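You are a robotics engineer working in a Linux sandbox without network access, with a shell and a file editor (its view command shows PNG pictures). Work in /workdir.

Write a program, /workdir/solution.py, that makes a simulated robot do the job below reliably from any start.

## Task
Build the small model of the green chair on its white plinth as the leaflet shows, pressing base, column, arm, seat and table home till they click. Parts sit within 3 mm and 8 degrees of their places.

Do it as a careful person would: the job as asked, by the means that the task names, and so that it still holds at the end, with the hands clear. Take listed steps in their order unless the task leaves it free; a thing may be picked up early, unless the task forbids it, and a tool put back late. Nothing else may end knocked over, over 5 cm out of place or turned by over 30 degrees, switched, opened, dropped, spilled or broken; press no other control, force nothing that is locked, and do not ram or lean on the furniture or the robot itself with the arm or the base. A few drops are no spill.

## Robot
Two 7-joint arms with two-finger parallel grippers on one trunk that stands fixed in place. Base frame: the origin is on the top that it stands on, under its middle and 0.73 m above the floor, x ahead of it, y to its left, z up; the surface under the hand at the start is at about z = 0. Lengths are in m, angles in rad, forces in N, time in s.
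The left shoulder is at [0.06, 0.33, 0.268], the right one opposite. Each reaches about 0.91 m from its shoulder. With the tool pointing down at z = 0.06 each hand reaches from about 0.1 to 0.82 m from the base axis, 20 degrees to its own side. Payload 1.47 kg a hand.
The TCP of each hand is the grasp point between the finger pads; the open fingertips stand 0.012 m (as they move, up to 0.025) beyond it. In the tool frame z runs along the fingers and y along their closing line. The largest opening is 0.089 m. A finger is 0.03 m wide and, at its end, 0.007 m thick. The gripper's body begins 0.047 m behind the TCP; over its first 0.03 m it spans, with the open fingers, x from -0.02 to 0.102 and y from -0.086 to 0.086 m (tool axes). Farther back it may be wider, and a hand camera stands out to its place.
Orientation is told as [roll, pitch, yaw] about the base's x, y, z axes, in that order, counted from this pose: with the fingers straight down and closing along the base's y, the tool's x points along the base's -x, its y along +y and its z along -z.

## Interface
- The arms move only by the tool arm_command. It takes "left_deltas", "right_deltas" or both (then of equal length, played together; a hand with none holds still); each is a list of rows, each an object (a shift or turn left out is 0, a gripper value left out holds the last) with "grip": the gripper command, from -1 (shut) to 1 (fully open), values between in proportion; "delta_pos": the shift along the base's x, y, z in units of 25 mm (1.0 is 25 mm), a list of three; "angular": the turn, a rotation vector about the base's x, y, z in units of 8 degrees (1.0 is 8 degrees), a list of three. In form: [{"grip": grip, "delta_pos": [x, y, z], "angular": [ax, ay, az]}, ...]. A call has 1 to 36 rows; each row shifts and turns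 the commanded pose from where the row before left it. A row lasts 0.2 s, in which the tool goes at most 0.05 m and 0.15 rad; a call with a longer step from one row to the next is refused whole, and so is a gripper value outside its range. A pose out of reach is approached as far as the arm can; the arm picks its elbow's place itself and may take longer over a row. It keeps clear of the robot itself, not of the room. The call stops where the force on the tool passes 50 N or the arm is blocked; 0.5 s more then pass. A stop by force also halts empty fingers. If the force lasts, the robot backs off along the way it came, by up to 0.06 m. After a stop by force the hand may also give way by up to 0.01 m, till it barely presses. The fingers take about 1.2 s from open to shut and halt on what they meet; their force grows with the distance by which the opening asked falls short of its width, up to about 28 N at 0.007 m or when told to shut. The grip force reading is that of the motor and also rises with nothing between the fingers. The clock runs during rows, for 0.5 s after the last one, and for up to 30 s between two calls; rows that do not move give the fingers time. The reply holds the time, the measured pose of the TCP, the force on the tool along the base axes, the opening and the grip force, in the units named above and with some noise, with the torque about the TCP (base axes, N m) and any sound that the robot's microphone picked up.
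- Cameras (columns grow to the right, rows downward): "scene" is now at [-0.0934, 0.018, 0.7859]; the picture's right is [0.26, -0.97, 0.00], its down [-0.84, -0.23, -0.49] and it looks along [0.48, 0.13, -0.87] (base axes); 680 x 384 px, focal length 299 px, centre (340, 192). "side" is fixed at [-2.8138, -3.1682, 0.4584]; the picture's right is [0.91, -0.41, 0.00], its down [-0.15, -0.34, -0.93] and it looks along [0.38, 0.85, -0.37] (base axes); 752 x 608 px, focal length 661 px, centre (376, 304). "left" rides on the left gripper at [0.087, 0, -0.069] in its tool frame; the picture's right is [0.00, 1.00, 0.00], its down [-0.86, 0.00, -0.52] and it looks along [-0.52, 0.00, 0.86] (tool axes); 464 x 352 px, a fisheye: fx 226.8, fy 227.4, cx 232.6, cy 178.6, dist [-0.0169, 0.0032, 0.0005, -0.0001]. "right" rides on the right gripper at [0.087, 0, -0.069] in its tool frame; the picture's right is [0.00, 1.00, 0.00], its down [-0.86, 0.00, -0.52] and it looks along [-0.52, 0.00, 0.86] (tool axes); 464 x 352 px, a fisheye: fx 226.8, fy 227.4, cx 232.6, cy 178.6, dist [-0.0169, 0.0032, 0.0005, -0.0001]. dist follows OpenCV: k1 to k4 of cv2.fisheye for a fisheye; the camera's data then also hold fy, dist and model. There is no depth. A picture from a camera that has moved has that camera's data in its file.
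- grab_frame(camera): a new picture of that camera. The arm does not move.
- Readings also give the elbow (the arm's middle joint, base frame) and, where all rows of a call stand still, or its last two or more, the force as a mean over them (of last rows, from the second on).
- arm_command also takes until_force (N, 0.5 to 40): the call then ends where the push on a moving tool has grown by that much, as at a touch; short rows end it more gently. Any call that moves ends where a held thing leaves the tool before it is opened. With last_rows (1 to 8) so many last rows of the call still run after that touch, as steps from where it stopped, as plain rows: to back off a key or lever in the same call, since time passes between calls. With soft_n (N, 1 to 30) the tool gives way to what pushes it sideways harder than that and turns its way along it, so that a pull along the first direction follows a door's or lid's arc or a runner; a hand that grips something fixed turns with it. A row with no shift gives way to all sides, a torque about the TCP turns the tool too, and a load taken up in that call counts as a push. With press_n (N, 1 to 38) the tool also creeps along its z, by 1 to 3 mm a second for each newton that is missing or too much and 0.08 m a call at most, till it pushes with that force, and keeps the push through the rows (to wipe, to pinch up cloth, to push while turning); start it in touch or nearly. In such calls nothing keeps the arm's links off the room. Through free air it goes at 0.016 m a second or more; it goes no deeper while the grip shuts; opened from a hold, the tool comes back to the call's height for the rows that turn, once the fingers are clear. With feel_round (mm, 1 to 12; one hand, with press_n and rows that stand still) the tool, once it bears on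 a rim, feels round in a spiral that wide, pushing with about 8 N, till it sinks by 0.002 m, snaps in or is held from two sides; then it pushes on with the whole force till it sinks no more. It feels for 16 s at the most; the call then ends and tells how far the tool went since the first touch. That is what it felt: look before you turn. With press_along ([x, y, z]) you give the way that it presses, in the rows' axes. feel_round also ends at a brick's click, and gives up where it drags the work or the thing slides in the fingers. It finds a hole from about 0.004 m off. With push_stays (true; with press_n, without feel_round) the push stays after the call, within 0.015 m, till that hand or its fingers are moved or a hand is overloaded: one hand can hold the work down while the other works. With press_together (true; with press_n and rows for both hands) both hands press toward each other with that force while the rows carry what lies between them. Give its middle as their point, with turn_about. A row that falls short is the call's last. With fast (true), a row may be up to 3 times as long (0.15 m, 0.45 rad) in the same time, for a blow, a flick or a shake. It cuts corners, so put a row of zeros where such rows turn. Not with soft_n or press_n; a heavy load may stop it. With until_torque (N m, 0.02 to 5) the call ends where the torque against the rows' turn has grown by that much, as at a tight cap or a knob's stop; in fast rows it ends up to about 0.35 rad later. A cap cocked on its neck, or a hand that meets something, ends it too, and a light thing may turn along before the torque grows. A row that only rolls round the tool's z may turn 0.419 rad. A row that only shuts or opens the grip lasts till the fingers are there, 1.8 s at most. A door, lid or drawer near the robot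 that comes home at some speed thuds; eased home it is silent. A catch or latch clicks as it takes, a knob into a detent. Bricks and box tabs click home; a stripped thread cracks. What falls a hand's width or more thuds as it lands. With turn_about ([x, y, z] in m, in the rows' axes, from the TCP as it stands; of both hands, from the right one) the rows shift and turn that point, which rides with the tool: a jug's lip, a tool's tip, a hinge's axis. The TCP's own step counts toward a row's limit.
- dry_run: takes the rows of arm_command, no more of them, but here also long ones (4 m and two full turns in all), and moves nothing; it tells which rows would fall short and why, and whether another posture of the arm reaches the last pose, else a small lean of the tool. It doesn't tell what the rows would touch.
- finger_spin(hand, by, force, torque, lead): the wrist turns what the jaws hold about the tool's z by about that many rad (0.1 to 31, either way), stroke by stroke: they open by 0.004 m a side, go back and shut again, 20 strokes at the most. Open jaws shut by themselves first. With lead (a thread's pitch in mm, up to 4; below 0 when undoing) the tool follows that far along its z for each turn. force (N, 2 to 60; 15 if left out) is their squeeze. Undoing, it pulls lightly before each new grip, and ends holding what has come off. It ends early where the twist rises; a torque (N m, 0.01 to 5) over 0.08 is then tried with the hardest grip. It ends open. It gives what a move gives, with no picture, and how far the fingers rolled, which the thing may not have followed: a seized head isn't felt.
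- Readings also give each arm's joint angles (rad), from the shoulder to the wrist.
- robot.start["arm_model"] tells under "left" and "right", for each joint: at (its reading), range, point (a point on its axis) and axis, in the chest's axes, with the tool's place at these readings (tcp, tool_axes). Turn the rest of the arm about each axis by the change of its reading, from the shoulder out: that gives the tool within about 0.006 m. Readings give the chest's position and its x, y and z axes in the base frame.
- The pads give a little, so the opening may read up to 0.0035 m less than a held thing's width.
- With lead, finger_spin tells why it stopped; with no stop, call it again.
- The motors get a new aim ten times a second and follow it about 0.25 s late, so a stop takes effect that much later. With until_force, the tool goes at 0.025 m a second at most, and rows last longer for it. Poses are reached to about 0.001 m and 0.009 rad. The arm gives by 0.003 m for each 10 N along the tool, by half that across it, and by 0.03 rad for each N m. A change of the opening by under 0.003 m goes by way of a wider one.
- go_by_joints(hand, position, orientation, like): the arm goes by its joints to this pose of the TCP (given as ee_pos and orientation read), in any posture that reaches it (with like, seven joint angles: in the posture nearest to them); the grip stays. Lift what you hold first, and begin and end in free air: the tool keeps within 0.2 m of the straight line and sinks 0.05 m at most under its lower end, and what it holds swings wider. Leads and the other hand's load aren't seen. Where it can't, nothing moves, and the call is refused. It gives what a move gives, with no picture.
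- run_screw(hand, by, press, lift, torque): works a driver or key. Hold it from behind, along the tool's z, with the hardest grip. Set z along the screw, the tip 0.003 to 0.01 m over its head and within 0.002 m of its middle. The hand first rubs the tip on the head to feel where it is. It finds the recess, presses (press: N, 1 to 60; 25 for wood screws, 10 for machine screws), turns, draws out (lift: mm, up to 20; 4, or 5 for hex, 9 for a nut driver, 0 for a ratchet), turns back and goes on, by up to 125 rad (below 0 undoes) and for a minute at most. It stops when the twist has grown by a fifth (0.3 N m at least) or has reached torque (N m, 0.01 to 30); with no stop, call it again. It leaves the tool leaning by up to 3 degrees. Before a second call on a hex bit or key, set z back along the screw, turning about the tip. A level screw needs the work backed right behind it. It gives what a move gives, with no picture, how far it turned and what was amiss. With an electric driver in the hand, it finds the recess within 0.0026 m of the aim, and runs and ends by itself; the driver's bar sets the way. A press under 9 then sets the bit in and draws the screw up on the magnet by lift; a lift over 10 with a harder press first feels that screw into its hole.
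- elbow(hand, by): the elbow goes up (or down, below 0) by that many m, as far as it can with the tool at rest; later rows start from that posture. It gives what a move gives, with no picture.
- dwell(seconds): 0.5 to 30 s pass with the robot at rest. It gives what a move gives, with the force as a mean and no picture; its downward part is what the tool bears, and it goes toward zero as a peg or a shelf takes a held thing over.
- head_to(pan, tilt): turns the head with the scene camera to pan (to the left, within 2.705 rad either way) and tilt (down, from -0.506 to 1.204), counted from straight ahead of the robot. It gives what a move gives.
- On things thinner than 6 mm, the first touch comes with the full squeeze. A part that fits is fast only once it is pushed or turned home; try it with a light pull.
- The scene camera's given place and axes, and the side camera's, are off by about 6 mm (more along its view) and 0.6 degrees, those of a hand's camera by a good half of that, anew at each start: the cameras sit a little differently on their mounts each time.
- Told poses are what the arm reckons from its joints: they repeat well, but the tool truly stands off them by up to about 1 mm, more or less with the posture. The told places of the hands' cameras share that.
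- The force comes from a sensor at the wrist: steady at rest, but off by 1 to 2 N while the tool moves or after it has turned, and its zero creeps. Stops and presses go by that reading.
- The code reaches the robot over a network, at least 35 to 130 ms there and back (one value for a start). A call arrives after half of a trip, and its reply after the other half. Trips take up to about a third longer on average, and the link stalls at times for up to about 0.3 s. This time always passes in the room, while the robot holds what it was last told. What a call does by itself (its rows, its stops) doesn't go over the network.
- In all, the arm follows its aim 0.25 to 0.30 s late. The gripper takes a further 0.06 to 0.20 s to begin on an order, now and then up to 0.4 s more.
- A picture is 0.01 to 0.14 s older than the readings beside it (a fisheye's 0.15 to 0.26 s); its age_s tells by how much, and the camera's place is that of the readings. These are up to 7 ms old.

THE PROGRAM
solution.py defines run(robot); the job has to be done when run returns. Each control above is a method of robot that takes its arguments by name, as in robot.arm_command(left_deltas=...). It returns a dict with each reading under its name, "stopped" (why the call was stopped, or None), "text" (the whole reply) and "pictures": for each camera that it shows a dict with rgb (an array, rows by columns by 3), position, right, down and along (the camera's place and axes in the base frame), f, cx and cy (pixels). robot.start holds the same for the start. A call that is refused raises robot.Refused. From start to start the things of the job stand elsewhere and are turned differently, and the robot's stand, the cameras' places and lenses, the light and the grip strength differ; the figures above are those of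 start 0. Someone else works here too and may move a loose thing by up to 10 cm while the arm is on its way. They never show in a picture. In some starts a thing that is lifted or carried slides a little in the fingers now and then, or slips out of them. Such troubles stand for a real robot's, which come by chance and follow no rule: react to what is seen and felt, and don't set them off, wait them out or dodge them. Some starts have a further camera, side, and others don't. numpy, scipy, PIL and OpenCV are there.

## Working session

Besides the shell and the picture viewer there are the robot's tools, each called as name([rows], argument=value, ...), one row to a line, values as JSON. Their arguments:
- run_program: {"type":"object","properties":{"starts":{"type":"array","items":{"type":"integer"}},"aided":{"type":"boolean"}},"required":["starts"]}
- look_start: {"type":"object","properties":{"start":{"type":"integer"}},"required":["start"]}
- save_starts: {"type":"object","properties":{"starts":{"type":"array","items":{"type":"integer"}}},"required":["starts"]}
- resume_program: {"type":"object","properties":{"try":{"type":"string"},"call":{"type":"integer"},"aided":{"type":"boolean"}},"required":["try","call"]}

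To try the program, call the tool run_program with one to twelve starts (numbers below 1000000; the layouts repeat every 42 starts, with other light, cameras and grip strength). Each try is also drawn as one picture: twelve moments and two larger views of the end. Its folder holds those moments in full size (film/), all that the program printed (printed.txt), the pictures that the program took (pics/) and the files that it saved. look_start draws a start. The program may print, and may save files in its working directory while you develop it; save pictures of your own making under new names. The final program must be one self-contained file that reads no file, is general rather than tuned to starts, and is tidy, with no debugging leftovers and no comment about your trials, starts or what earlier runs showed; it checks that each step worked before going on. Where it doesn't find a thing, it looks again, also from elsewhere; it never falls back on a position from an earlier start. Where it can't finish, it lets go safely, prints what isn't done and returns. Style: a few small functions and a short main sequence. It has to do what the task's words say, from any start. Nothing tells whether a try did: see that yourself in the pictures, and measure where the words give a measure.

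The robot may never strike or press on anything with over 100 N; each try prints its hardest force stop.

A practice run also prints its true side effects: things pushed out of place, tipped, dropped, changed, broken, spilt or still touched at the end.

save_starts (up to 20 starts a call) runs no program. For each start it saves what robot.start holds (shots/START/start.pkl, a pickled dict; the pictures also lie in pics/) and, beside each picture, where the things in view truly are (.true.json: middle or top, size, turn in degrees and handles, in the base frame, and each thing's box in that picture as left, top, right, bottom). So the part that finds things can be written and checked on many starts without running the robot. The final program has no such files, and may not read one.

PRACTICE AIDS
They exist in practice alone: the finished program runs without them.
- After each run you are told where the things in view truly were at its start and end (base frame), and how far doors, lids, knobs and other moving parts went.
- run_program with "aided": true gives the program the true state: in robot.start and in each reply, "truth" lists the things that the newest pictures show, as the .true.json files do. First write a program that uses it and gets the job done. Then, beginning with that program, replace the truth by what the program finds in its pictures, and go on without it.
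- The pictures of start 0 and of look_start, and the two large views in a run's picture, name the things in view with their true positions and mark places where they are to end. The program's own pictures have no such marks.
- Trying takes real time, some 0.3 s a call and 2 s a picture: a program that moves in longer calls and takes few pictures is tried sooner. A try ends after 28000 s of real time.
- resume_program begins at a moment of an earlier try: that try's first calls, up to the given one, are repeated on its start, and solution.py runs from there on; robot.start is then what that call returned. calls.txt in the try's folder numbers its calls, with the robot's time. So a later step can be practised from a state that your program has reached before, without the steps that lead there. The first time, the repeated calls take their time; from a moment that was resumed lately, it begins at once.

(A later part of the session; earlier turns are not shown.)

```bash
cd /workdir && wc -l src/* && cat mk.sh lg.sh && cat src/f_find.py
```

```text
  101 src/a_geom.py
  127 src/b_shape.py
  205 src/c_view.py
  213 src/d_arm.py
  225 src/e_parts.py
  263 src/f_find.py
  148 src/g_robot.py
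  147 src/h_plan.py
  126 src/i_look.py
  229 src/j_job.py
 1784 total
# usage: sh mk.sh [UNTIL] [RUN STEP]
( cat src/*.py; echo; echo "UNTIL=${1:-99}"; if [ -n "$2" ]; then echo "RESUME=('$2',$3)"; else echo "RESUME=None"; fi; cat dev.py ) > solution.py
python -c "import ast;ast.parse(open('solution.py').read())"
# usage: sh lg.sh RUN FROMSTEP [N]
sed -n "/=== STEP $2 /,\$p" runs/$1/log.txt | grep -vE "  marks|no route|refused${X:+|$X}" | sed -E "s/^\[ *([0-9]+) c([0-9]+) p([0-9]+)\]/c\2 p\3/; s/, / /g; s/stopped in row [0-9]+ \(.*hand\): //; s/\{'feel_round': 4\}/F/; s/( [0-9.]+ [0-9.-]+ <[^>]*>) [0-9.-]+ [0-9.-]+ <.*/\1/; s/([0-9]\.[0-9][0-9])[0-9]+/\1/g; s/it sank and bears.*/sank/" | cut -c1-${W:-150} | head -${3:-50}


# ---------------------------------------------------------------- finding things in pictures

CELL = 4 * MM


def lattice(low, high, cell):
    return np.stack(np.meshgrid(*[np.arange(a, b + cell / 2, cell) for a, b in zip(low, high)], indexing="ij"), -1)


def cover(view, things):
    """Mask of the pixels that show these things."""
    mask = np.zeros(view.grey.shape, np.uint8)
    for thing in things:
        for hull in thing.shape.hulls:
            corners = apply(thing.pose, hull.points)
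            corners = corners if len(corners) > 8 else np.linspace(corners, corners[:, None], 5).reshape(-1, 3)
            if (apply(inv(view.pose), corners)[:, 2] > 0).all():
                cv2.fillConvexPoly(mask, cv2.convexHull(view.project(corners).round().astype(np.int32)), 1)
    return cv2.dilate(mask, np.ones((3, 3)))


def bench_mask(view, walls):
    """Mask of the pixels that look down between the walls and the robot."""
    rays, walls = view.pixel_rays(), np.r_[walls, [[1, 0, 0, 0.04]]]
    ends = view.eye + rays * view.eye[2] / np.maximum(-rays[..., 2:], 0.01)
    return cv2.resize(((ends @ walls[:, :3].T + walls[:, 3]).min(-1) > 0).astype(np.float32), view.grey.shape[::-1])


def seen(views, images, masks, points):
    """For each point, the mean of the images over the views that show it, the near ones counting most."""
    total = np.zeros(points.shape[:-1] + (3,))
    for view, image, mask in zip(views, images, masks):
        weight = 1 / dot(points - view.eye, points - view.eye)[..., None]
        total[..., :2] += weight * sample(np.dstack([image * mask, mask]).astype(np.float32), view.project(points))
        total[..., 2:] += weight
    return total[..., 0] / np.maximum(total[..., 1], 0.35 * total[..., 2])


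def find_walls(views):
    """Planes along the far and the left edge of the bench's wooden top."""
    cells = lattice((0.1, -0.7, 0), (1.1, 1.2, 0), 5 * MM)[:, :, 0]
    wood = seen(views, [tones(view.rgb)["wood"] for view in views], [view.clear for view in views], cells) > 0.5
    patches = ndimage.label(ndimage.binary_opening(wood, np.ones((7, 7))))[0]
    large = (patches > 0) & (np.bincount(patches.ravel())[patches] > 600)
    far, left = cells[large.sum(1) > 15, 0, 0].max(), cells[0, large.sum(0) > 25, 1].max()
    return np.array([[-1, 0, 0, far - 0.005], [0, -1, 0, left - 0.005]])


def find_clutter(views, low, high, known):
    """Tall things that are no part of the kit: no view shows the bench or a known thing through them."""
    points = lattice((*low[:2], 0.06), (*high[:2], 0.3), 8 * MM)
    images = [(1 - tones(view.rgb)["wood"]) * (1 - cover(view, known)) for view in views]
    solid = np.ones(points.shape[:3], bool)
    for level in range(points.shape[2]):
        below = solid[..., level].copy()
        solid[below, level:] = seen(views, images, [view.clear for view in views], points[below, level])[:, None] > 0.85
    patches, count = ndimage.label(solid[..., 0], np.ones((3, 3)))
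    for patch in range(1, count + 1):
        cloud = points[solid & (patches == patch)[..., None]]
        if cloud[:, 2].max() > 0.1:
            corners = (np.r_[cloud, cloud * (X + Y)][:, None] / MM + box((-9, 9), (-9, 9), [9])).reshape(-1, 3)
            yield Thing("clutter", Shape([corners[ConvexHull(corners).vertices]], spacing=8), None, np.eye(4))


def find_fixture(thing, views, low, high, others):
    """The pose of something that lies flat on the bench, facing the robot: its tone inside, another round it."""
    cells, reach = lattice((*low[:2], 0.0119), (*high[:2], 0.0119), 2 * MM)[:, :, 0], 0.24
    votes = [np.where(cover(view, others), -1, 2 * match[thing.tone] - match["wood"] - match["white"])
             for view in views for match in [tones(view.rgb)]]
    votes, best = seen(views, votes, [view.clear for view in views], cells), []
    offsets = lattice((-reach, -reach, 0.0119), (reach, reach, 0.0119), 2 * MM)[:, :, 0]
    gap = Shape([np.concatenate(thing.shape.hulls[0].points / MM * [[X + Y + Z], [X + Y]])]).distance(offsets)
    inside, ring = (gap < 0) * (1 + 5 * (gap > -0.015)), (gap < 0.018) & (thing.shape.distance(offsets) > 0.003)
    for yaw in range(-20, 21):
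        kernel = ndimage.rotate(inside / inside.sum() - ring / ring.sum(), yaw, reshape=False, order=1)
        scores = cv2.filter2D(votes, -1, kernel, borderType=cv2.BORDER_REPLICATE)
        best.append((scores.max(), scores.argmax(), yaw))
    score, cell, yaw = max(best)
    pose = shift(cells.reshape(-1, 3)[cell] * (X + Y)) @ turn(Z * yaw * DEG)
    return fit(thing, pose, views, others, (5, 4, 3, 2, 2), LEVEL), score


@functools.cache
def probes(shape, count=60):
    """Points on a shape, and points just beside it."""
    faces = np.concatenate([surface_points(hull, shape.spacing) for hull in shape.hulls[:shape.coloured]])
    eyes = shape.middle + unit(RANDOM.normal(size=(12, 3)))
    beside = np.concatenate([point + out * 7 * MM for point, out in (shape.outline(eye, MM) for eye in eyes)])
    return np.r_[RANDOM.choice(thinned(faces, shape.spacing), count), RANDOM.choice(beside, count)]


def apart(shape, pose, other):
    """How far two poses of a shape differ, turns that map it onto itself not counting."""
    return shape.distance(apply(inv(pose) @ other, shape.corners)).max()


def blobs(volume, radius):
    """The cells round which most of a volume's weight lies within about a radius."""
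    weight = [ndimage.gaussian_filter(np.maximum(volume, 0), share * radius / CELL, truncate=2.5, mode="nearest")
              for share in (0.4, 1)]
    weight = weight[0] - 0.8 * weight[1]
    peaks = np.argwhere((weight == ndimage.maximum_filter(weight, 5)) & (weight > 0.15 * weight.max()))
    return peaks[np.argsort(-weight[tuple(peaks.T)])[:6]]


def likely_poses(part, volume, cell, place):
    """Climb from many random poses round a cell to a few, with scores, in which a part fills the blob there."""
    size, local = part.shape.radius, probes(part.shape)
    pivot, first = local[:len(local) // 2].mean(0), np.maximum(cell - int(2 * size / CELL) - 4, 0)
    volume = volume[tuple(map(slice, first, cell + int(2 * size / CELL) + 5))]
    count, offsets = int(80 + 3000 * size), (np.argwhere(volume > -1) + first - cell) * CELL
    weights = np.maximum(volume.ravel(), 1e-6) ** 2 * (norm(offsets) < 1.2 * size)
    turns, places = part.guesses(20 * count).as_matrix(), RANDOM.choice(offsets, 20 * count, p=weights / weights.sum())
    places -= dot(turns, RANDOM.choice(local[:len(local) // 2] - pivot, (20 * count, 1)))
    for blur in (0.12, 0.06, 0):
        blurred = ndimage.gaussian_filter(volume, blur * size / CELL)
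        for _ in range(8):
            tries = max(3, count // len(places)) if len(places) <= count else 1
            steps = RANDOM.normal(0, MM + 0.6 * blur * size, (len(places), tries, 6)) * (np.arange(tries) > 0)[:, None]
            swings = Rotation.from_rotvec(steps[..., 3:].reshape(-1, 3) / (size + 0.01)).as_matrix()
            turns, places = swings.reshape(-1, tries, 3, 3) @ turns[:, None], places[:, None] + steps[..., :3]
            cells = (turns @ (local - pivot).T + places[..., None]) / CELL + (cell - first)[:, None]
            on, beside = np.split(ndimage.map_coordinates(blurred, np.moveaxis(cells, 2, 0), order=1, mode="nearest"), 2, -1)
            scores = on.mean(-1) - np.maximum(beside, 0).mean(-1) * (1 - 6 * blur)
            keep = np.argsort(-scores.max(1))[:int(np.clip(0.85 * len(places), 16, count))]
            turns, places, scores = (values[keep, scores.argmax(1)[keep]] for values in (turns, places, scores))
    found = []
    for score, attitude, offset in zip(scores, turns, places):
        pose = shift(place + offset) @ turn(rotvec(attitude)) @ shift(-pivot)
        if len(found) < 4 and all(apart(part.shape, pose, other) > 0.12 * size + MM for _, other in found):
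            found.append((score, pose))
    return found


def credit(thing, pose, views, others):
    """How believable a pose is: its outline is seen, and the thing neither hovers nor sinks into the bench or another."""
    points = apply(pose, thing.shape.corners)
    gaps = np.min([other.distance(points) for other in others], 0)
    gap, sunk = min(points[:, 2].min(), max(gaps.min(), 0)), np.mean(gaps < 0)
    return agreement(thing, pose, views, others) - 0.3 * ramp(abs(gap), 2 * MM, 8 * MM) - 0.5 * ramp(sunk, 0.5, 0.7)


def marked(part, poses, points, views, image):
    """For each pose, the mean of an image (a function of the view) at those points (mm) of a part that it shows."""
    scores = np.zeros(len(poses))
    for view in views:
        values = sample(image(view), view.project(apply(poses, points * MM)))
        for k, eye in enumerate(apply(inv(poses), view.eye[None])[:, 0]):
            scores[k] += np.mean(values[k] * (part.shape.depth(eye, unit(points * MM - eye)) > norm(points * MM - eye) - 3 * MM))
    return scores / len(views)


def stem_direction(centre, views):
    """Which way a castor's stem points from its round body: a small spot, paler than that and bluer than wood."""
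    ways = thinned(unit(lattice(-np.ones(3), np.ones(3), 2 / 15).reshape(-1, 3)), 0.06)
    scores = 0.02 * ways[:, 2] - (ways[:, 2] < -0.72)
    for view in views:
        image, half = view.rgb @ np.float32([-0.6, 0, 1]), round(5 * MM / PIXEL / norm(view.eye - centre))
        lines = [cv2.line(np.zeros([2 * half + 1] * 2, np.uint8), half - end, half + end, 1)
                 for end in (half * turns(np.eye(4), 16)[:8, :2, 0]).round().astype(int)]
        spots = image - np.max([cv2.morphologyEx(image, cv2.MORPH_OPEN, line) for line in lines], 0)
        shine = sample(cv2.GaussianBlur(spots.clip(0, 0.3), (0, 0), 1), view.project(centre + ways * 0.013)) ** 0.5
        scores += (shine - np.median(shine)) * (ways @ unit(centre - view.eye) < 0.7) / len(views)
    return unit(np.exp(scores / 0.01) @ ways)


def right_way_round(part, pose, views):
    """Tell poses of much the same outline apart, by a castor's stem, the sign's lettering, the tablet's screen or the table's cup."""
    def print_on(view):
        blue, square = view.rgb[..., 2], np.ones([int(8 * MM / PIXEL / norm(view.eye - pose[:3, 3]) + 2) | 1] * 2)
        return cv2.morphologyEx(blue, cv2.MORPH_TOPHAT, square).clip(0, 0.6) if part.name == "sign" else -blue.clip(0.4, 1)

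    if part.name == "castor":
        centre = apply(pose, 8 * MM * Z[None])[0]
        stem = stem_direction(centre, views)
        tilt = np.interp(np.arccos(stem[2]) / DEG, (12, 14, 60, 72, 95, 105), (0, 14, 60, 90, 90, 129))  # as it can rest
        return shift(centre) @ turn(Z * np.arctan2(stem[1], stem[0])) @ turn(Y * tilt * DEG) @ shift(-8 * MM * Z)
    if part.name == "table":
        poses = pose @ [np.eye(4), *part.twins]
        return poses[marked(part, poses, post(7, -1, 15, HOLDER), views, lambda view: tones(view.rgb)["dark"]).argmax()]
    if part.name in ("sign", "tablet"):
        poses = pose @ [np.eye(4), *half_turns(part.shape.middle / MM, [X, Y, Z])]
        marks = box((-1.8, 1.8) if part.name == "sign" else [2], range(-18, 19, 3), [19])
        return poses[np.argmax(marked(part, poses, marks, views, print_on) + poses[:, 2, 2].round())]
    return tool_pose(pose[:3, 3], pose[:3, 2], np.cross(Z, pose[:3, 2])) if part.looks == ROUND and pose[2, 2] < 0.9 else pose


def stem_stands(pose, views):
    """Whether steep views show the bright tip of a castor's stem, against its black body, just over some place."""
    offsets = lattice((-0.007, -0.007, 0), (0.007, 0.007, 0), 0.5 * MM).reshape(-1, 1, 3)
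    tip, body = (np.log(0.06 + np.array([sample(view.rgb[..., 2], view.project(apply(pose, lathe([ring]) * MM) + offsets))
                                         for view in views])) for ring in ((1, 21.5), (4.3, 16)))
    contrast = (tip.mean(-1) - np.percentile(body, 70, axis=-1)).mean(0)
    log("  stem", contrast.max(), offsets[contrast.argmax()] / MM)
    return contrast.max() > 0.55 and norm(offsets[contrast.argmax(), 0]) < 3.5 * MM


def grounded(part, pose, views, others):
    """Refit a part that seems to rest on the bench or on a board, so that it does."""
    gaps = apply(pose, part.shape.corners)[:, 2].min() - np.array([0, BOARD * MM])
    gap = min(gaps, key=abs)
    return fit(part, shift(-Z * gap) @ pose, views, others, (4, 2), LEVEL) if abs(gap) < 3 * MM and part.shape.radius < 0.05 else pose


class Search:
    """Looks for parts within a box, from what a set of views shows there besides the known things."""

    def __init__(self, views, low, high, known, walls):
        self.views, self.points, self.known = views, lattice(low, high, CELL), list(known)
        hiding = [thing for thing in known if thing.shape.middle[2] > 0.03 or isinstance(thing, Part)]
        self.masks = [(view.clear * (1 - cover(view, hiding)), bench_mask(view, walls)) for view in views]
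        self.taken, self.volumes = self.points[..., 2] < -MM, {}
        for thing in known:
            self.exclude(thing, -MM)

    def exclude(self, thing, margin):
        corners = apply(thing.pose, thing.shape.corners)
        near = ((self.points > corners.min(0) - margin) & (self.points < corners.max(0) + margin)).all(-1)
        self.taken[near] |= thing.distance(self.points[near]) < margin

    def volume(self, tone):
        """How well each cell matches a tone; beyond the bench only a mismatch counts. A coarse glance comes first."""
        if tone not in self.volumes:
            images = [tones(view.rgb)[tone].astype(np.float32) for view in self.views]
            masks = [shown * np.maximum(bench, image < 0.3) for image, (shown, bench) in zip(images, self.masks)]
            spread = [cv2.dilate(image, np.ones((9, 9))) for image in images]
            glance = seen(self.views, spread, masks, self.points[::3, ::3, ::3]) > 0.45
            promising = glance[np.ix_(*[np.minimum(np.arange(1, n + 1), n - 1) // 3 for n in self.taken.shape])]
            self.volumes[tone], promising = np.zeros(self.taken.shape, np.float32), promising & ~self.taken
            self.volumes[tone][promising] = seen(self.views, images, masks, self.points[promising]) ** 3
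        return np.where(self.taken, -0.5, self.volumes[tone])

    def guesses(self, part):
        """Rows of (score, pose, doubt): in its holder's socket, where it was before, and where its tone is seen."""
        volume = self.volume(part.tone)
        girth = int(0.9 * sum(hull.area for hull in part.shape.hulls) ** 0.5 / CELL)
        volume -= ndimage.grey_opening(np.where(self.taken, 1, volume), (girth, girth, 1), mode="nearest") * ~self.taken
        found = sorted([(*guess, FREE) for cell in blobs(volume, part.shape.radius)
                        for guess in likely_poses(part, volume, cell, self.points[tuple(cell)])], key=lambda row: -row[0])
        best, (holder, socket) = found[0][0] if found else 0, SOCKETS.get(part.name, (None, None))
        return ([(best + 0.15, thing.pose @ shift(np.multiply(socket, MM)), LEVEL) for thing in self.known if thing.name == holder]
                + [(best, part.pose, FREE)] * (part.pose is not None) + found[:8])

    def fitted(self, part, score, guess, doubt):
        middle = part.middle(guess)
        views = sorted(self.views, key=lambda view: norm(middle - view.eye) / (view.shows(middle) + 0.1))[:6]
        reach = (0.005 + 0.2 * part.shape.radius) / PIXEL / norm(middle - views[0].eye)
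        pose = fit(part, guess, views, self.known, np.geomspace(max(reach, 3), 2, 6).round(), doubt)
        return score, credit(part, pose, views, self.known), pose, views

    def find(self, part):
        """The pose in which the views show a part, and how believable it is."""
        found = []
        for enough in (0.65, 0.65, 0.55, 0.5):
            if all(row[1] < enough for row in found):
                found += [self.fitted(part, *guess) for guess in self.guesses(part)]
                for score, _, pose, _ in sorted(found, key=lambda row: row[0] + row[1])[-1:]:
                    found += [self.fitted(part, score, pose @ twin, FREE) for twin in part.twins]
        log(part.name, *[x for f in sorted(found, key=lambda f: -f[0] - f[1])[:2] for x in f[:3]])
        _, sure, pose, views = max(found, key=lambda row: row[0] + row[1], default=(0, 0, None, None))
        return grounded(part, right_way_round(part, pose, views), views, self.known) if found else None, sure
```

```bash
cd /workdir && cat src/e_parts.py && cat src/a_geom.py
```

```text
# ---------------------------------------------------------------- the kit (mm, each part as it stands when built in)

CUPS = [(80 * np.cos(k * 72 * DEG), 80 * np.sin(k * 72 * DEG)) for k in range(5)]
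SWING = np.array([-0.8, 0.6, 0])
BOARD = 12
HOLDER = (-103.9, -4.9)
# Rows across the seat's shell, front edge first: x, z, half width, and how far its sides bend away in x and z.
SEAT_ROWS = np.array([
    (-69.6, 9.4, 47.7, 1.2, 2.2), (-64.4, 13.2, 55.5, 0.5, 1.5), (-56.2, 15.4, 60.1, -0.2, 1.8),
    (-29.5, 14, 59.9, -3.6, 5.1), (6.1, 11.2, 59.2, -6.3, 8.3), (34.8, 12.1, 57.9, -9, 9.9),
    (50.2, 17.5, 56.4, -12.3, 9.3), (60.3, 31.4, 52.6, -14.9, 8.5), (63.5, 50.3, 53.8, -14.3, 6.4),
    (69.1, 77.1, 55.3, -10.6, 3.2), (74.3, 106.3, 53.5, -6, 0.3), (76.8, 114.2, 51.7, -5.5, 0.1),
    (80, 119.3, 46, -4.9, -0.3)])


def seat_point(row, side):
    x, z, width, dx, dz = (np.interp(row, range(len(SEAT_ROWS)), column) for column in SEAT_ROWS.T)
    return np.array([x + side ** 2 * dx, side * width, z + side ** 2 * dz])


def seat_normal(row, side):
    return unit(np.cross(seat_point(row + 0.5, side) - seat_point(row - 0.5, side),
                         seat_point(row, side + 0.1) - seat_point(row, side - 0.1)))


def seat_shape():
    patches = [[seat_point(r, s) + seat_normal(r, s) * skin
                for r in (row, row + 1) for s in (side, side + 1 / 3) for skin in (-1.3, 1.3)]
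               for row in range(len(SEAT_ROWS) - 1) for side in np.arange(-3, 3) / 3]
    return Shape(patches, [box((-7.5, 7.5), (-7.5, 7.5), (0, 8)), box((-28, 32), (-24, 24), (7, 9))], 4)


def star_shape():
    leg = np.r_[box([9], (-3.5, 3.5), (19, 33.4)), box([80], (-3.5, 3.5), (2, 8.6))]
    legs = [apply(turn(Z * k * 72 * DEG), leg) for k in range(5)]
    return Shape([post(11.4, 13, 44), post(7, 0, 13)] + legs + [post(5.7, 0, 10.3, cup) for cup in CUPS])


def arm_shape():
    path = [SWING * out + Z * up for out, up in [(8, 4.2), (90, 4.2), (97.1, 7.1), (100, 14.2), (100, 68)]]
    return Shape([box((-8, 8), (-8, 8), (0, 8)), post(5.8, 67.5, 81, SWING * 100)]
                 + [rod(a, b, 3.3) for a, b in zip(path, path[1:])], [post(3, 81, 89, SWING * 100)])


def table_shape():
    plate = np.concatenate([post(5, 8.5, 15, (x, y)) for x in (-85.5, 5) for y in (-117, 10)])
    return Shape([plate, post(13, -1, 15, HOLDER), box((-6.5, 6.5), (-6.5, 6.5), (0, 10))])


def plinth_shape():
    fittings = [post(12, 16, 20.5, cup) for cup in CUPS] + [post(3, 16, 40), box((-105, -93), (-35, 35), (16, 23.5))]
    return Shape([box((-111, 101), (-109, 109), (15.5, 16))], [box((-111, 101), (-109, 109), (0, 15.5))] + fittings, 4)


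def holder_shapes():
    board = Shape([box((-142, 142), (-100, 100), (0, 12))],
                  [box((38, 100), (-32, 9), (12, 25)), box((-47, -27), (60, 80), (12, 26)), post(4, 12, 28, (-42, -72))], 4)
    rails = [box((-28, 49), (y - 4, y + 4), (12, 28)) for y in (-15, -100)]
    slots = [box((x - 7, x + 7), (47, 117), (12, 20)) for x in (-46, 2)]
    return [board, Shape([box((-62, 62), (-127, 127), (0, 12))], rails + slots, 4),
            Shape([box((-22, 22), (-110, 110), (0, 12))], [], 4)]


class Thing:
    """Something on the bench, with the tone that tells it from the rest. Its pose is None till it is found."""

    def __init__(self, name, shape, tone, pose=None):
        self.name, self.shape, self.tone, self.pose = name, shape, tone, pose

    def points(self):
        return apply(self.pose, self.shape.points)

    def distance(self, points):
        return self.shape.distance(apply(inv(self.pose), points))

    def middle(self, pose=None):
        return apply(self.pose if pose is None else pose, self.shape.middle[None])[0]


class Part(Thing):
    """A loose part of the model.

    `rests` are the sides that it may be set down on, `folds` is in how many ways it fits when turned about its
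    axis, and `looks` is in how many it looks the same. `depth` (mm) is how far it slides into its place.
    `twins` are turns after which it could be mistaken for itself.
    """

    def __init__(self, name, shape, tone, grasps, rests=(-Z,), folds=1, looks=None, depth=9, clicks=False, twins=()):
        super().__init__(name, shape, tone)
        self.twins = twins
        self.rests, self.folds, self.looks, self.depth, self.clicks = rests, folds, looks or folds, depth * MM, clicks
        self.grasps = list(grasps)
        self.parent, self.target, self.sure, self.failures = None, np.eye(4), 0, 0

    @functools.cache
    def allows(self, index):
        """Whether the part's own shape leaves room for one of its grasps."""
        grasp = self.grasps[index]
        return gripper(grasp.width + 4 * MM).distance(apply(inv(grasp.first), self.shape.points)).min() > 0

    def guesses(self, count):
        """Upright or on any face of its hull, turned any way."""
        hull = ConvexHull(self.shape.corners)
        sides = np.diff(hull.points[hull.simplices], axis=1)
        areas = norm(np.cross(sides[:, 0], sides[:, 1]))
        down = hull.equations[RANDOM.choice(len(areas), count, p=areas / areas.sum()), :3]
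        tilts = unit(np.cross(down + 1e-6 * X, -Z)) * np.arccos(-down[:, 2:]) * (RANDOM.random((count, 1)) < 0.6)
        return Rotation.from_rotvec(RANDOM.uniform(-np.pi, np.pi, (count, 1)) * Z) * Rotation.from_rotvec(tilts)

    def resting(self, down):
        """The pose, about the origin, in which it comes to rest when it is set on one of its sides."""
        centre, faces = self.shape.points.mean(0), ConvexHull(self.shape.corners).equations
        for _ in range(9 * (self.looks < ROUND)):
            down = faces[np.argmin(faces[:, :3] @ down / (faces[:, :3] @ centre + faces[:, 3])), :3]
        pose = turn(unit(np.cross(down + 1e-6 * X, -Z)) * np.arccos(-down[2])) @ shift(-centre)
        return shift(-Z * apply(pose, self.shape.corners)[:, 2].min()) @ pose


# A `firm` grasp bears the press into place; a `propped` one is lowered till the pads' edges rest on the part.
# `first` is the tool's pose on the part till the fingers shut, and `pose` is that once it hangs between them.
Grasp = collections.namedtuple("Grasp", "first pose width cost firm propped")


def pinches(point, along, closing, width, leans, depths, sides=(0,), rolls=(0,), cost=0.0, firm=True, propped=False):
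    """Grasps (mm, degrees) whose pads meet a point at some depth from their tips and some way to their side.

    The hand is first rolled about the direction `along`, then leaned away from it.
    """
    for roll, lean in itertools.product(rolls, leans):
        pose = tool_pose(np.multiply(point, MM), along, closing) @ turn(Z * roll * DEG) @ turn(Y * lean * DEG)
        for depth, side in itertools.product(depths, sides):
            tool = pose @ shift(-side * MM, 0, depth * MM - fingertip(width * MM))
            for flip in (1, -1):
                risk = cost + (side / 13) ** 2 + 0.15 * abs(depth - depths[0])
                yield Grasp(*[tool * [flip, flip, 1, 1]] * 2, width * MM, risk, firm, propped)


def fan(most, step=15, middle=0):
    return range(middle - most, middle + most + (most < 180), step)


def card(name, tone, thickness, length, height, folds):
    grasps = [*pinches((0, 0, height - 7), -Z, X, thickness, fan(45), (8,)),
              *pinches((0, 0, height - 5), -Z, Y, length, fan(180, 10), (2, 0.5), (-10, 0, 10), cost=1)]
    shape = Shape([box((-thickness / 2, thickness / 2), (-length / 2, length / 2), (0, height))])
    return Part(name, shape, tone, grasps, (X, -X), folds)


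def castor():
    hood = lathe([(3.8, 0.2), (6.4, 3), (8.1, 7), (8.1, 8.7), (7.3, 12), (5.9, 15)])
    grasps = [*pinches((0, 0, 9), -Z, Y, 16.7, range(0, 190, 10), (2.5, 0.5), (-11, -7, 0, 7, 11)),
              *pinches((0, 0, 12), -Z, Y, 16.7, range(0, 80, 10), (2.5, 1), (-12, -7, 7, 12), cost=0.7),
              *pinches((0, 0, 19), -Z, Y, 4.4, range(0, 80, 10), (2,), (-12, -7, 0, 7, 12), cost=0.7)]
    return Part("castor", Shape([hood], [post(2.2, 0, 21.7)], 1.5), "black", grasps, (-Z, unit(0.45 * X - Z), X), ROUND, depth=6)


def star_base():
    grasps = list(pinches((0, 0, 40), -Z, Y, 22.7, fan(45), (5,), rolls=fan(12, 12)))
    grasps += pinches((55, 0, 12), -Z, Y, 7, fan(180), (6, 3), cost=1.5)
    return Part("star base", star_shape(), "dark", grasps, folds=5, clicks=True)


def column():
    shape = Shape([post(6, 0, 46)], [post(4, 46, 60), post(7, 60, 63), box((-3.5, 3.5), (-3.5, 3.5), (63, 79))])
    grasps = pinches((0, 0, 73), -Z, Y, 7.2, range(0, 100, 10), (6, 3, 1), (-11, -7, 0, 7, 11))
    return Part("column", shape, "dark", grasps, (X,), folds=4, looks=ROUND, depth=27, clicks=True, twins=half_turns(23 * Z, [X]))


def swing_arm():
    grasps = list(pinches(SWING * 30 + Z * 4.2, SWING, Z, 6.8, fan(40, 10, 90), (3, 1.5), (-8, 0, 8), fan(180)))
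    for out, up, axis, width in [(15, 4.2, SWING, 8), (65, 4.2, SWING, 6.8), (100, 42, Z, 6.8), (100, 74, Z, 11.6)]:
        grasps += pinches(SWING * out + Z * up, axis, np.cross(Z, SWING), width, fan(90, 15, 90), (width / 2, 1.5), (-9, 0, 9),
                          fan(180), cost=0.5, firm=False)
    twins = half_turns(SWING * 47 + Z * 42, [Z, SWING]) + half_turns(SWING * 100 + Z * 4.2, [Z - SWING])
    return Part("swing arm", arm_shape(), "dark", grasps, depth=18, clicks=True, twins=twins + [a @ twins[2] for a in twins[:2]])


def seat():
    back = turn(Y * 17.7 * DEG)[:3]
    grasps = [*pinches((74.2, 0, 108), -back[:, 2], back[:, 0], 5, fan(45), (16, 10, 4)),
              *pinches((-62, 0, 13), X + 0.35 * Z, Z, 5, fan(30), (10,), cost=1.5, firm=False)]
    for row, side in itertools.product((3, 4.4, 8.5, 9.5), (-0.85, 0.85)):
        inward = seat_point(row, 0.8 * side) - seat_point(row, 1.2 * side)
        grasps += pinches(seat_point(row, side), inward, seat_normal(row, side), 5, fan(45), (8,), cost=1.5, firm=False)
    slants = [shift(Z * 0.016) @ turn(X * angle * DEG) @ shift(Z * -0.016) for angle in (-28, 28)]
    grasps += [Grasp(grasp.pose @ slant, grasp.pose, 0.012, grasp.cost + 2, False, False) for grasp in grasps for slant in slants]
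    return Part("seat", seat_shape(), "green", grasps, clicks=True, twins=half_turns((52, 0, 12), [Z - 0.77 * X]))


def table():
    grasps = [*pinches((-90, HOLDER[1], 16.5), -Z - X, Y, 26.3, [0], [22], [-16.5], cost=-1.5, propped=True),
              *pinches((*HOLDER, 10), -Z, Y, 26.3, fan(180, 10), (7, 4, 2), (-10, -5, 5, 10), fan(30, 10), firm=False)]
    return Part("table", table_shape(), "dark", grasps, clicks=True, twins=half_turns((-40, -53.5, 12), [X, Y, Z]))


def bottle():
    shape = Shape([lathe([(8.1, 0), (9.1, 1.5), (9.1, 26.7), (4.1, 36.8)])], [post(3.8, 36.8, 45)])
    grasps = [*pinches((0, 0, 22), -Z, Y, 18.4, range(0, 130, 10), (6, 3), (-11, -7, 0, 7, 11)),
              *pinches((0, 0, 6), -Z, Y, 18.4, fan(30, 15, 90), (5,), (-11, 0, 11), cost=1, firm=False),
              *pinches((0, 0, 22.5), X, Z, 45, fan(30), (5,), cost=1, firm=False)]
    return Part("bottle", shape, "blue", grasps, (-Z, X), ROUND, depth=14, twins=half_turns(17 * Z, [X]))


def kit():
    return [seat(), table(), star_base(), card("sign", "red", 3.6, 60, 30, 2), card("tablet", "grey", 4, 53, 35, 1),
            bottle(), swing_arm(), column(), *[castor() for _ in CUPS]]


def fixtures():
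    leaflet = Shape([[(x, y, 2 * x) for x in (0, 25) for y in (-210, 210)] + [(25, 0, 0)]],
                    [[(x, y, z) for x, z in [(0, 0), (135, 266), (195, 0)] for y in (-210, 210)]], 10)
    return [Thing("leaflet", leaflet, "white"),
            *[Thing(name, shape, "oak") for name, shape in zip(("parts board", "table rest", "strip"), holder_shapes())]]


# The sockets and slots that the holders have for parts: the holder, and the place on it.
SOCKETS = {"column": ("parts board", (-37, 70, 12)), "sign": ("table rest", (-46, 82, 12)),
           "tablet": ("table rest", (2, 82, 12))}
# The leaflet's steps: the part, what it goes on, and the place on that.
STEPS = [("sign", "plinth", (-99.2, 0, 15.5)), *[("castor", "plinth", (*cup, 16)) for cup in CUPS],
         ("star base", "plinth", (0, 0, 31)), ("column", "star base", (0, 0, 18.3)),
         ("swing arm", "column", (0, 0, 62)), ("seat", "swing arm", (0, 0, 8.7)), ("table", "swing arm", (-79.3, 60.6, 80.5)),
         ("tablet", "table", (-82, -67, 10)), ("bottle", "table", (*HOLDER, 1.5))]
import collections
import contextlib
import functools
import itertools

import cv2
import numpy as np
from scipy import ndimage
from scipy.optimize import least_squares
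from scipy.spatial import ConvexHull, cKDTree
from scipy.spatial.distance import cdist
from scipy.spatial.transform import Rotation

MM = 1e-3
DEG = np.pi / 180
X, Y, Z = np.eye(3)
HANDS = ("left", "right")
OTHER = {"left": "right", "right": "left"}
WIDE = 0.089  # the largest opening
SPARE = 0.01  # how much wider than a part the fingers open
LIFT = 0.045
ROUND = 24  # so many turns stand for any turn of a round part
RANDOM = np.random.default_rng(0)


class Failed(Exception):
    """A step did not work out."""


# ---------------------------------------------------------------- poses (4 x 4 matrices)

def shift(*xyz):
    pose = np.eye(4)
    pose[:3, 3] = np.ravel(xyz)
    return pose


def turn(vector):
    pose = np.eye(4)
    pose[:3, :3] = cv2.Rodrigues(np.asarray(vector, float))[0]
    return pose


def inv(pose):
    return np.linalg.inv(pose)


def apply(pose, points):
    return points @ np.swapaxes(pose[..., :3, :3], -1, -2) + pose[..., None, :3, 3]


def norm(vectors):
    return np.sqrt(dot(vectors, vectors))


def unit(vectors):
    return vectors / (norm(vectors)[..., None] + 1e-12)


def dot(a, b):
    return np.einsum("...i,...i", a, b)


def distance(pose, other):
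    return norm((pose - other)[:3, 3])


def rotvec(pose):
    return Rotation.from_matrix(pose[..., :3, :3]).as_rotvec()


def tool_pose(place, along, closing):
    """Tool at a place, with its fingers along one direction and closing along another."""
    pose = shift(place)
    z = unit(np.asarray(along, float))
    y = unit(closing - z * dot(z, np.asarray(closing, float)))
    pose[:3, :3] = np.column_stack([np.cross(y, z), y, z])
    return pose


def behind(tool, way=0.05):
    return tool @ shift(-Z * way)


def above(pose, way=LIFT):
    return shift(Z * way) @ pose


def turns(pose, count):
    return pose @ np.array([turn(Z * k * 2 * np.pi / count) for k in range(count)])


def half_turns(point, axes):
    """About some axes through a point (mm)."""
    return [shift(np.multiply(point, MM)) @ turn(unit(axis) * np.pi) @ shift(np.multiply(point, -MM)) for axis in axes]


def pointing_down(place, yaw, pitch=0.0):
    return shift(place) @ turn(Z * yaw) @ turn(Y * (np.pi + pitch))
```

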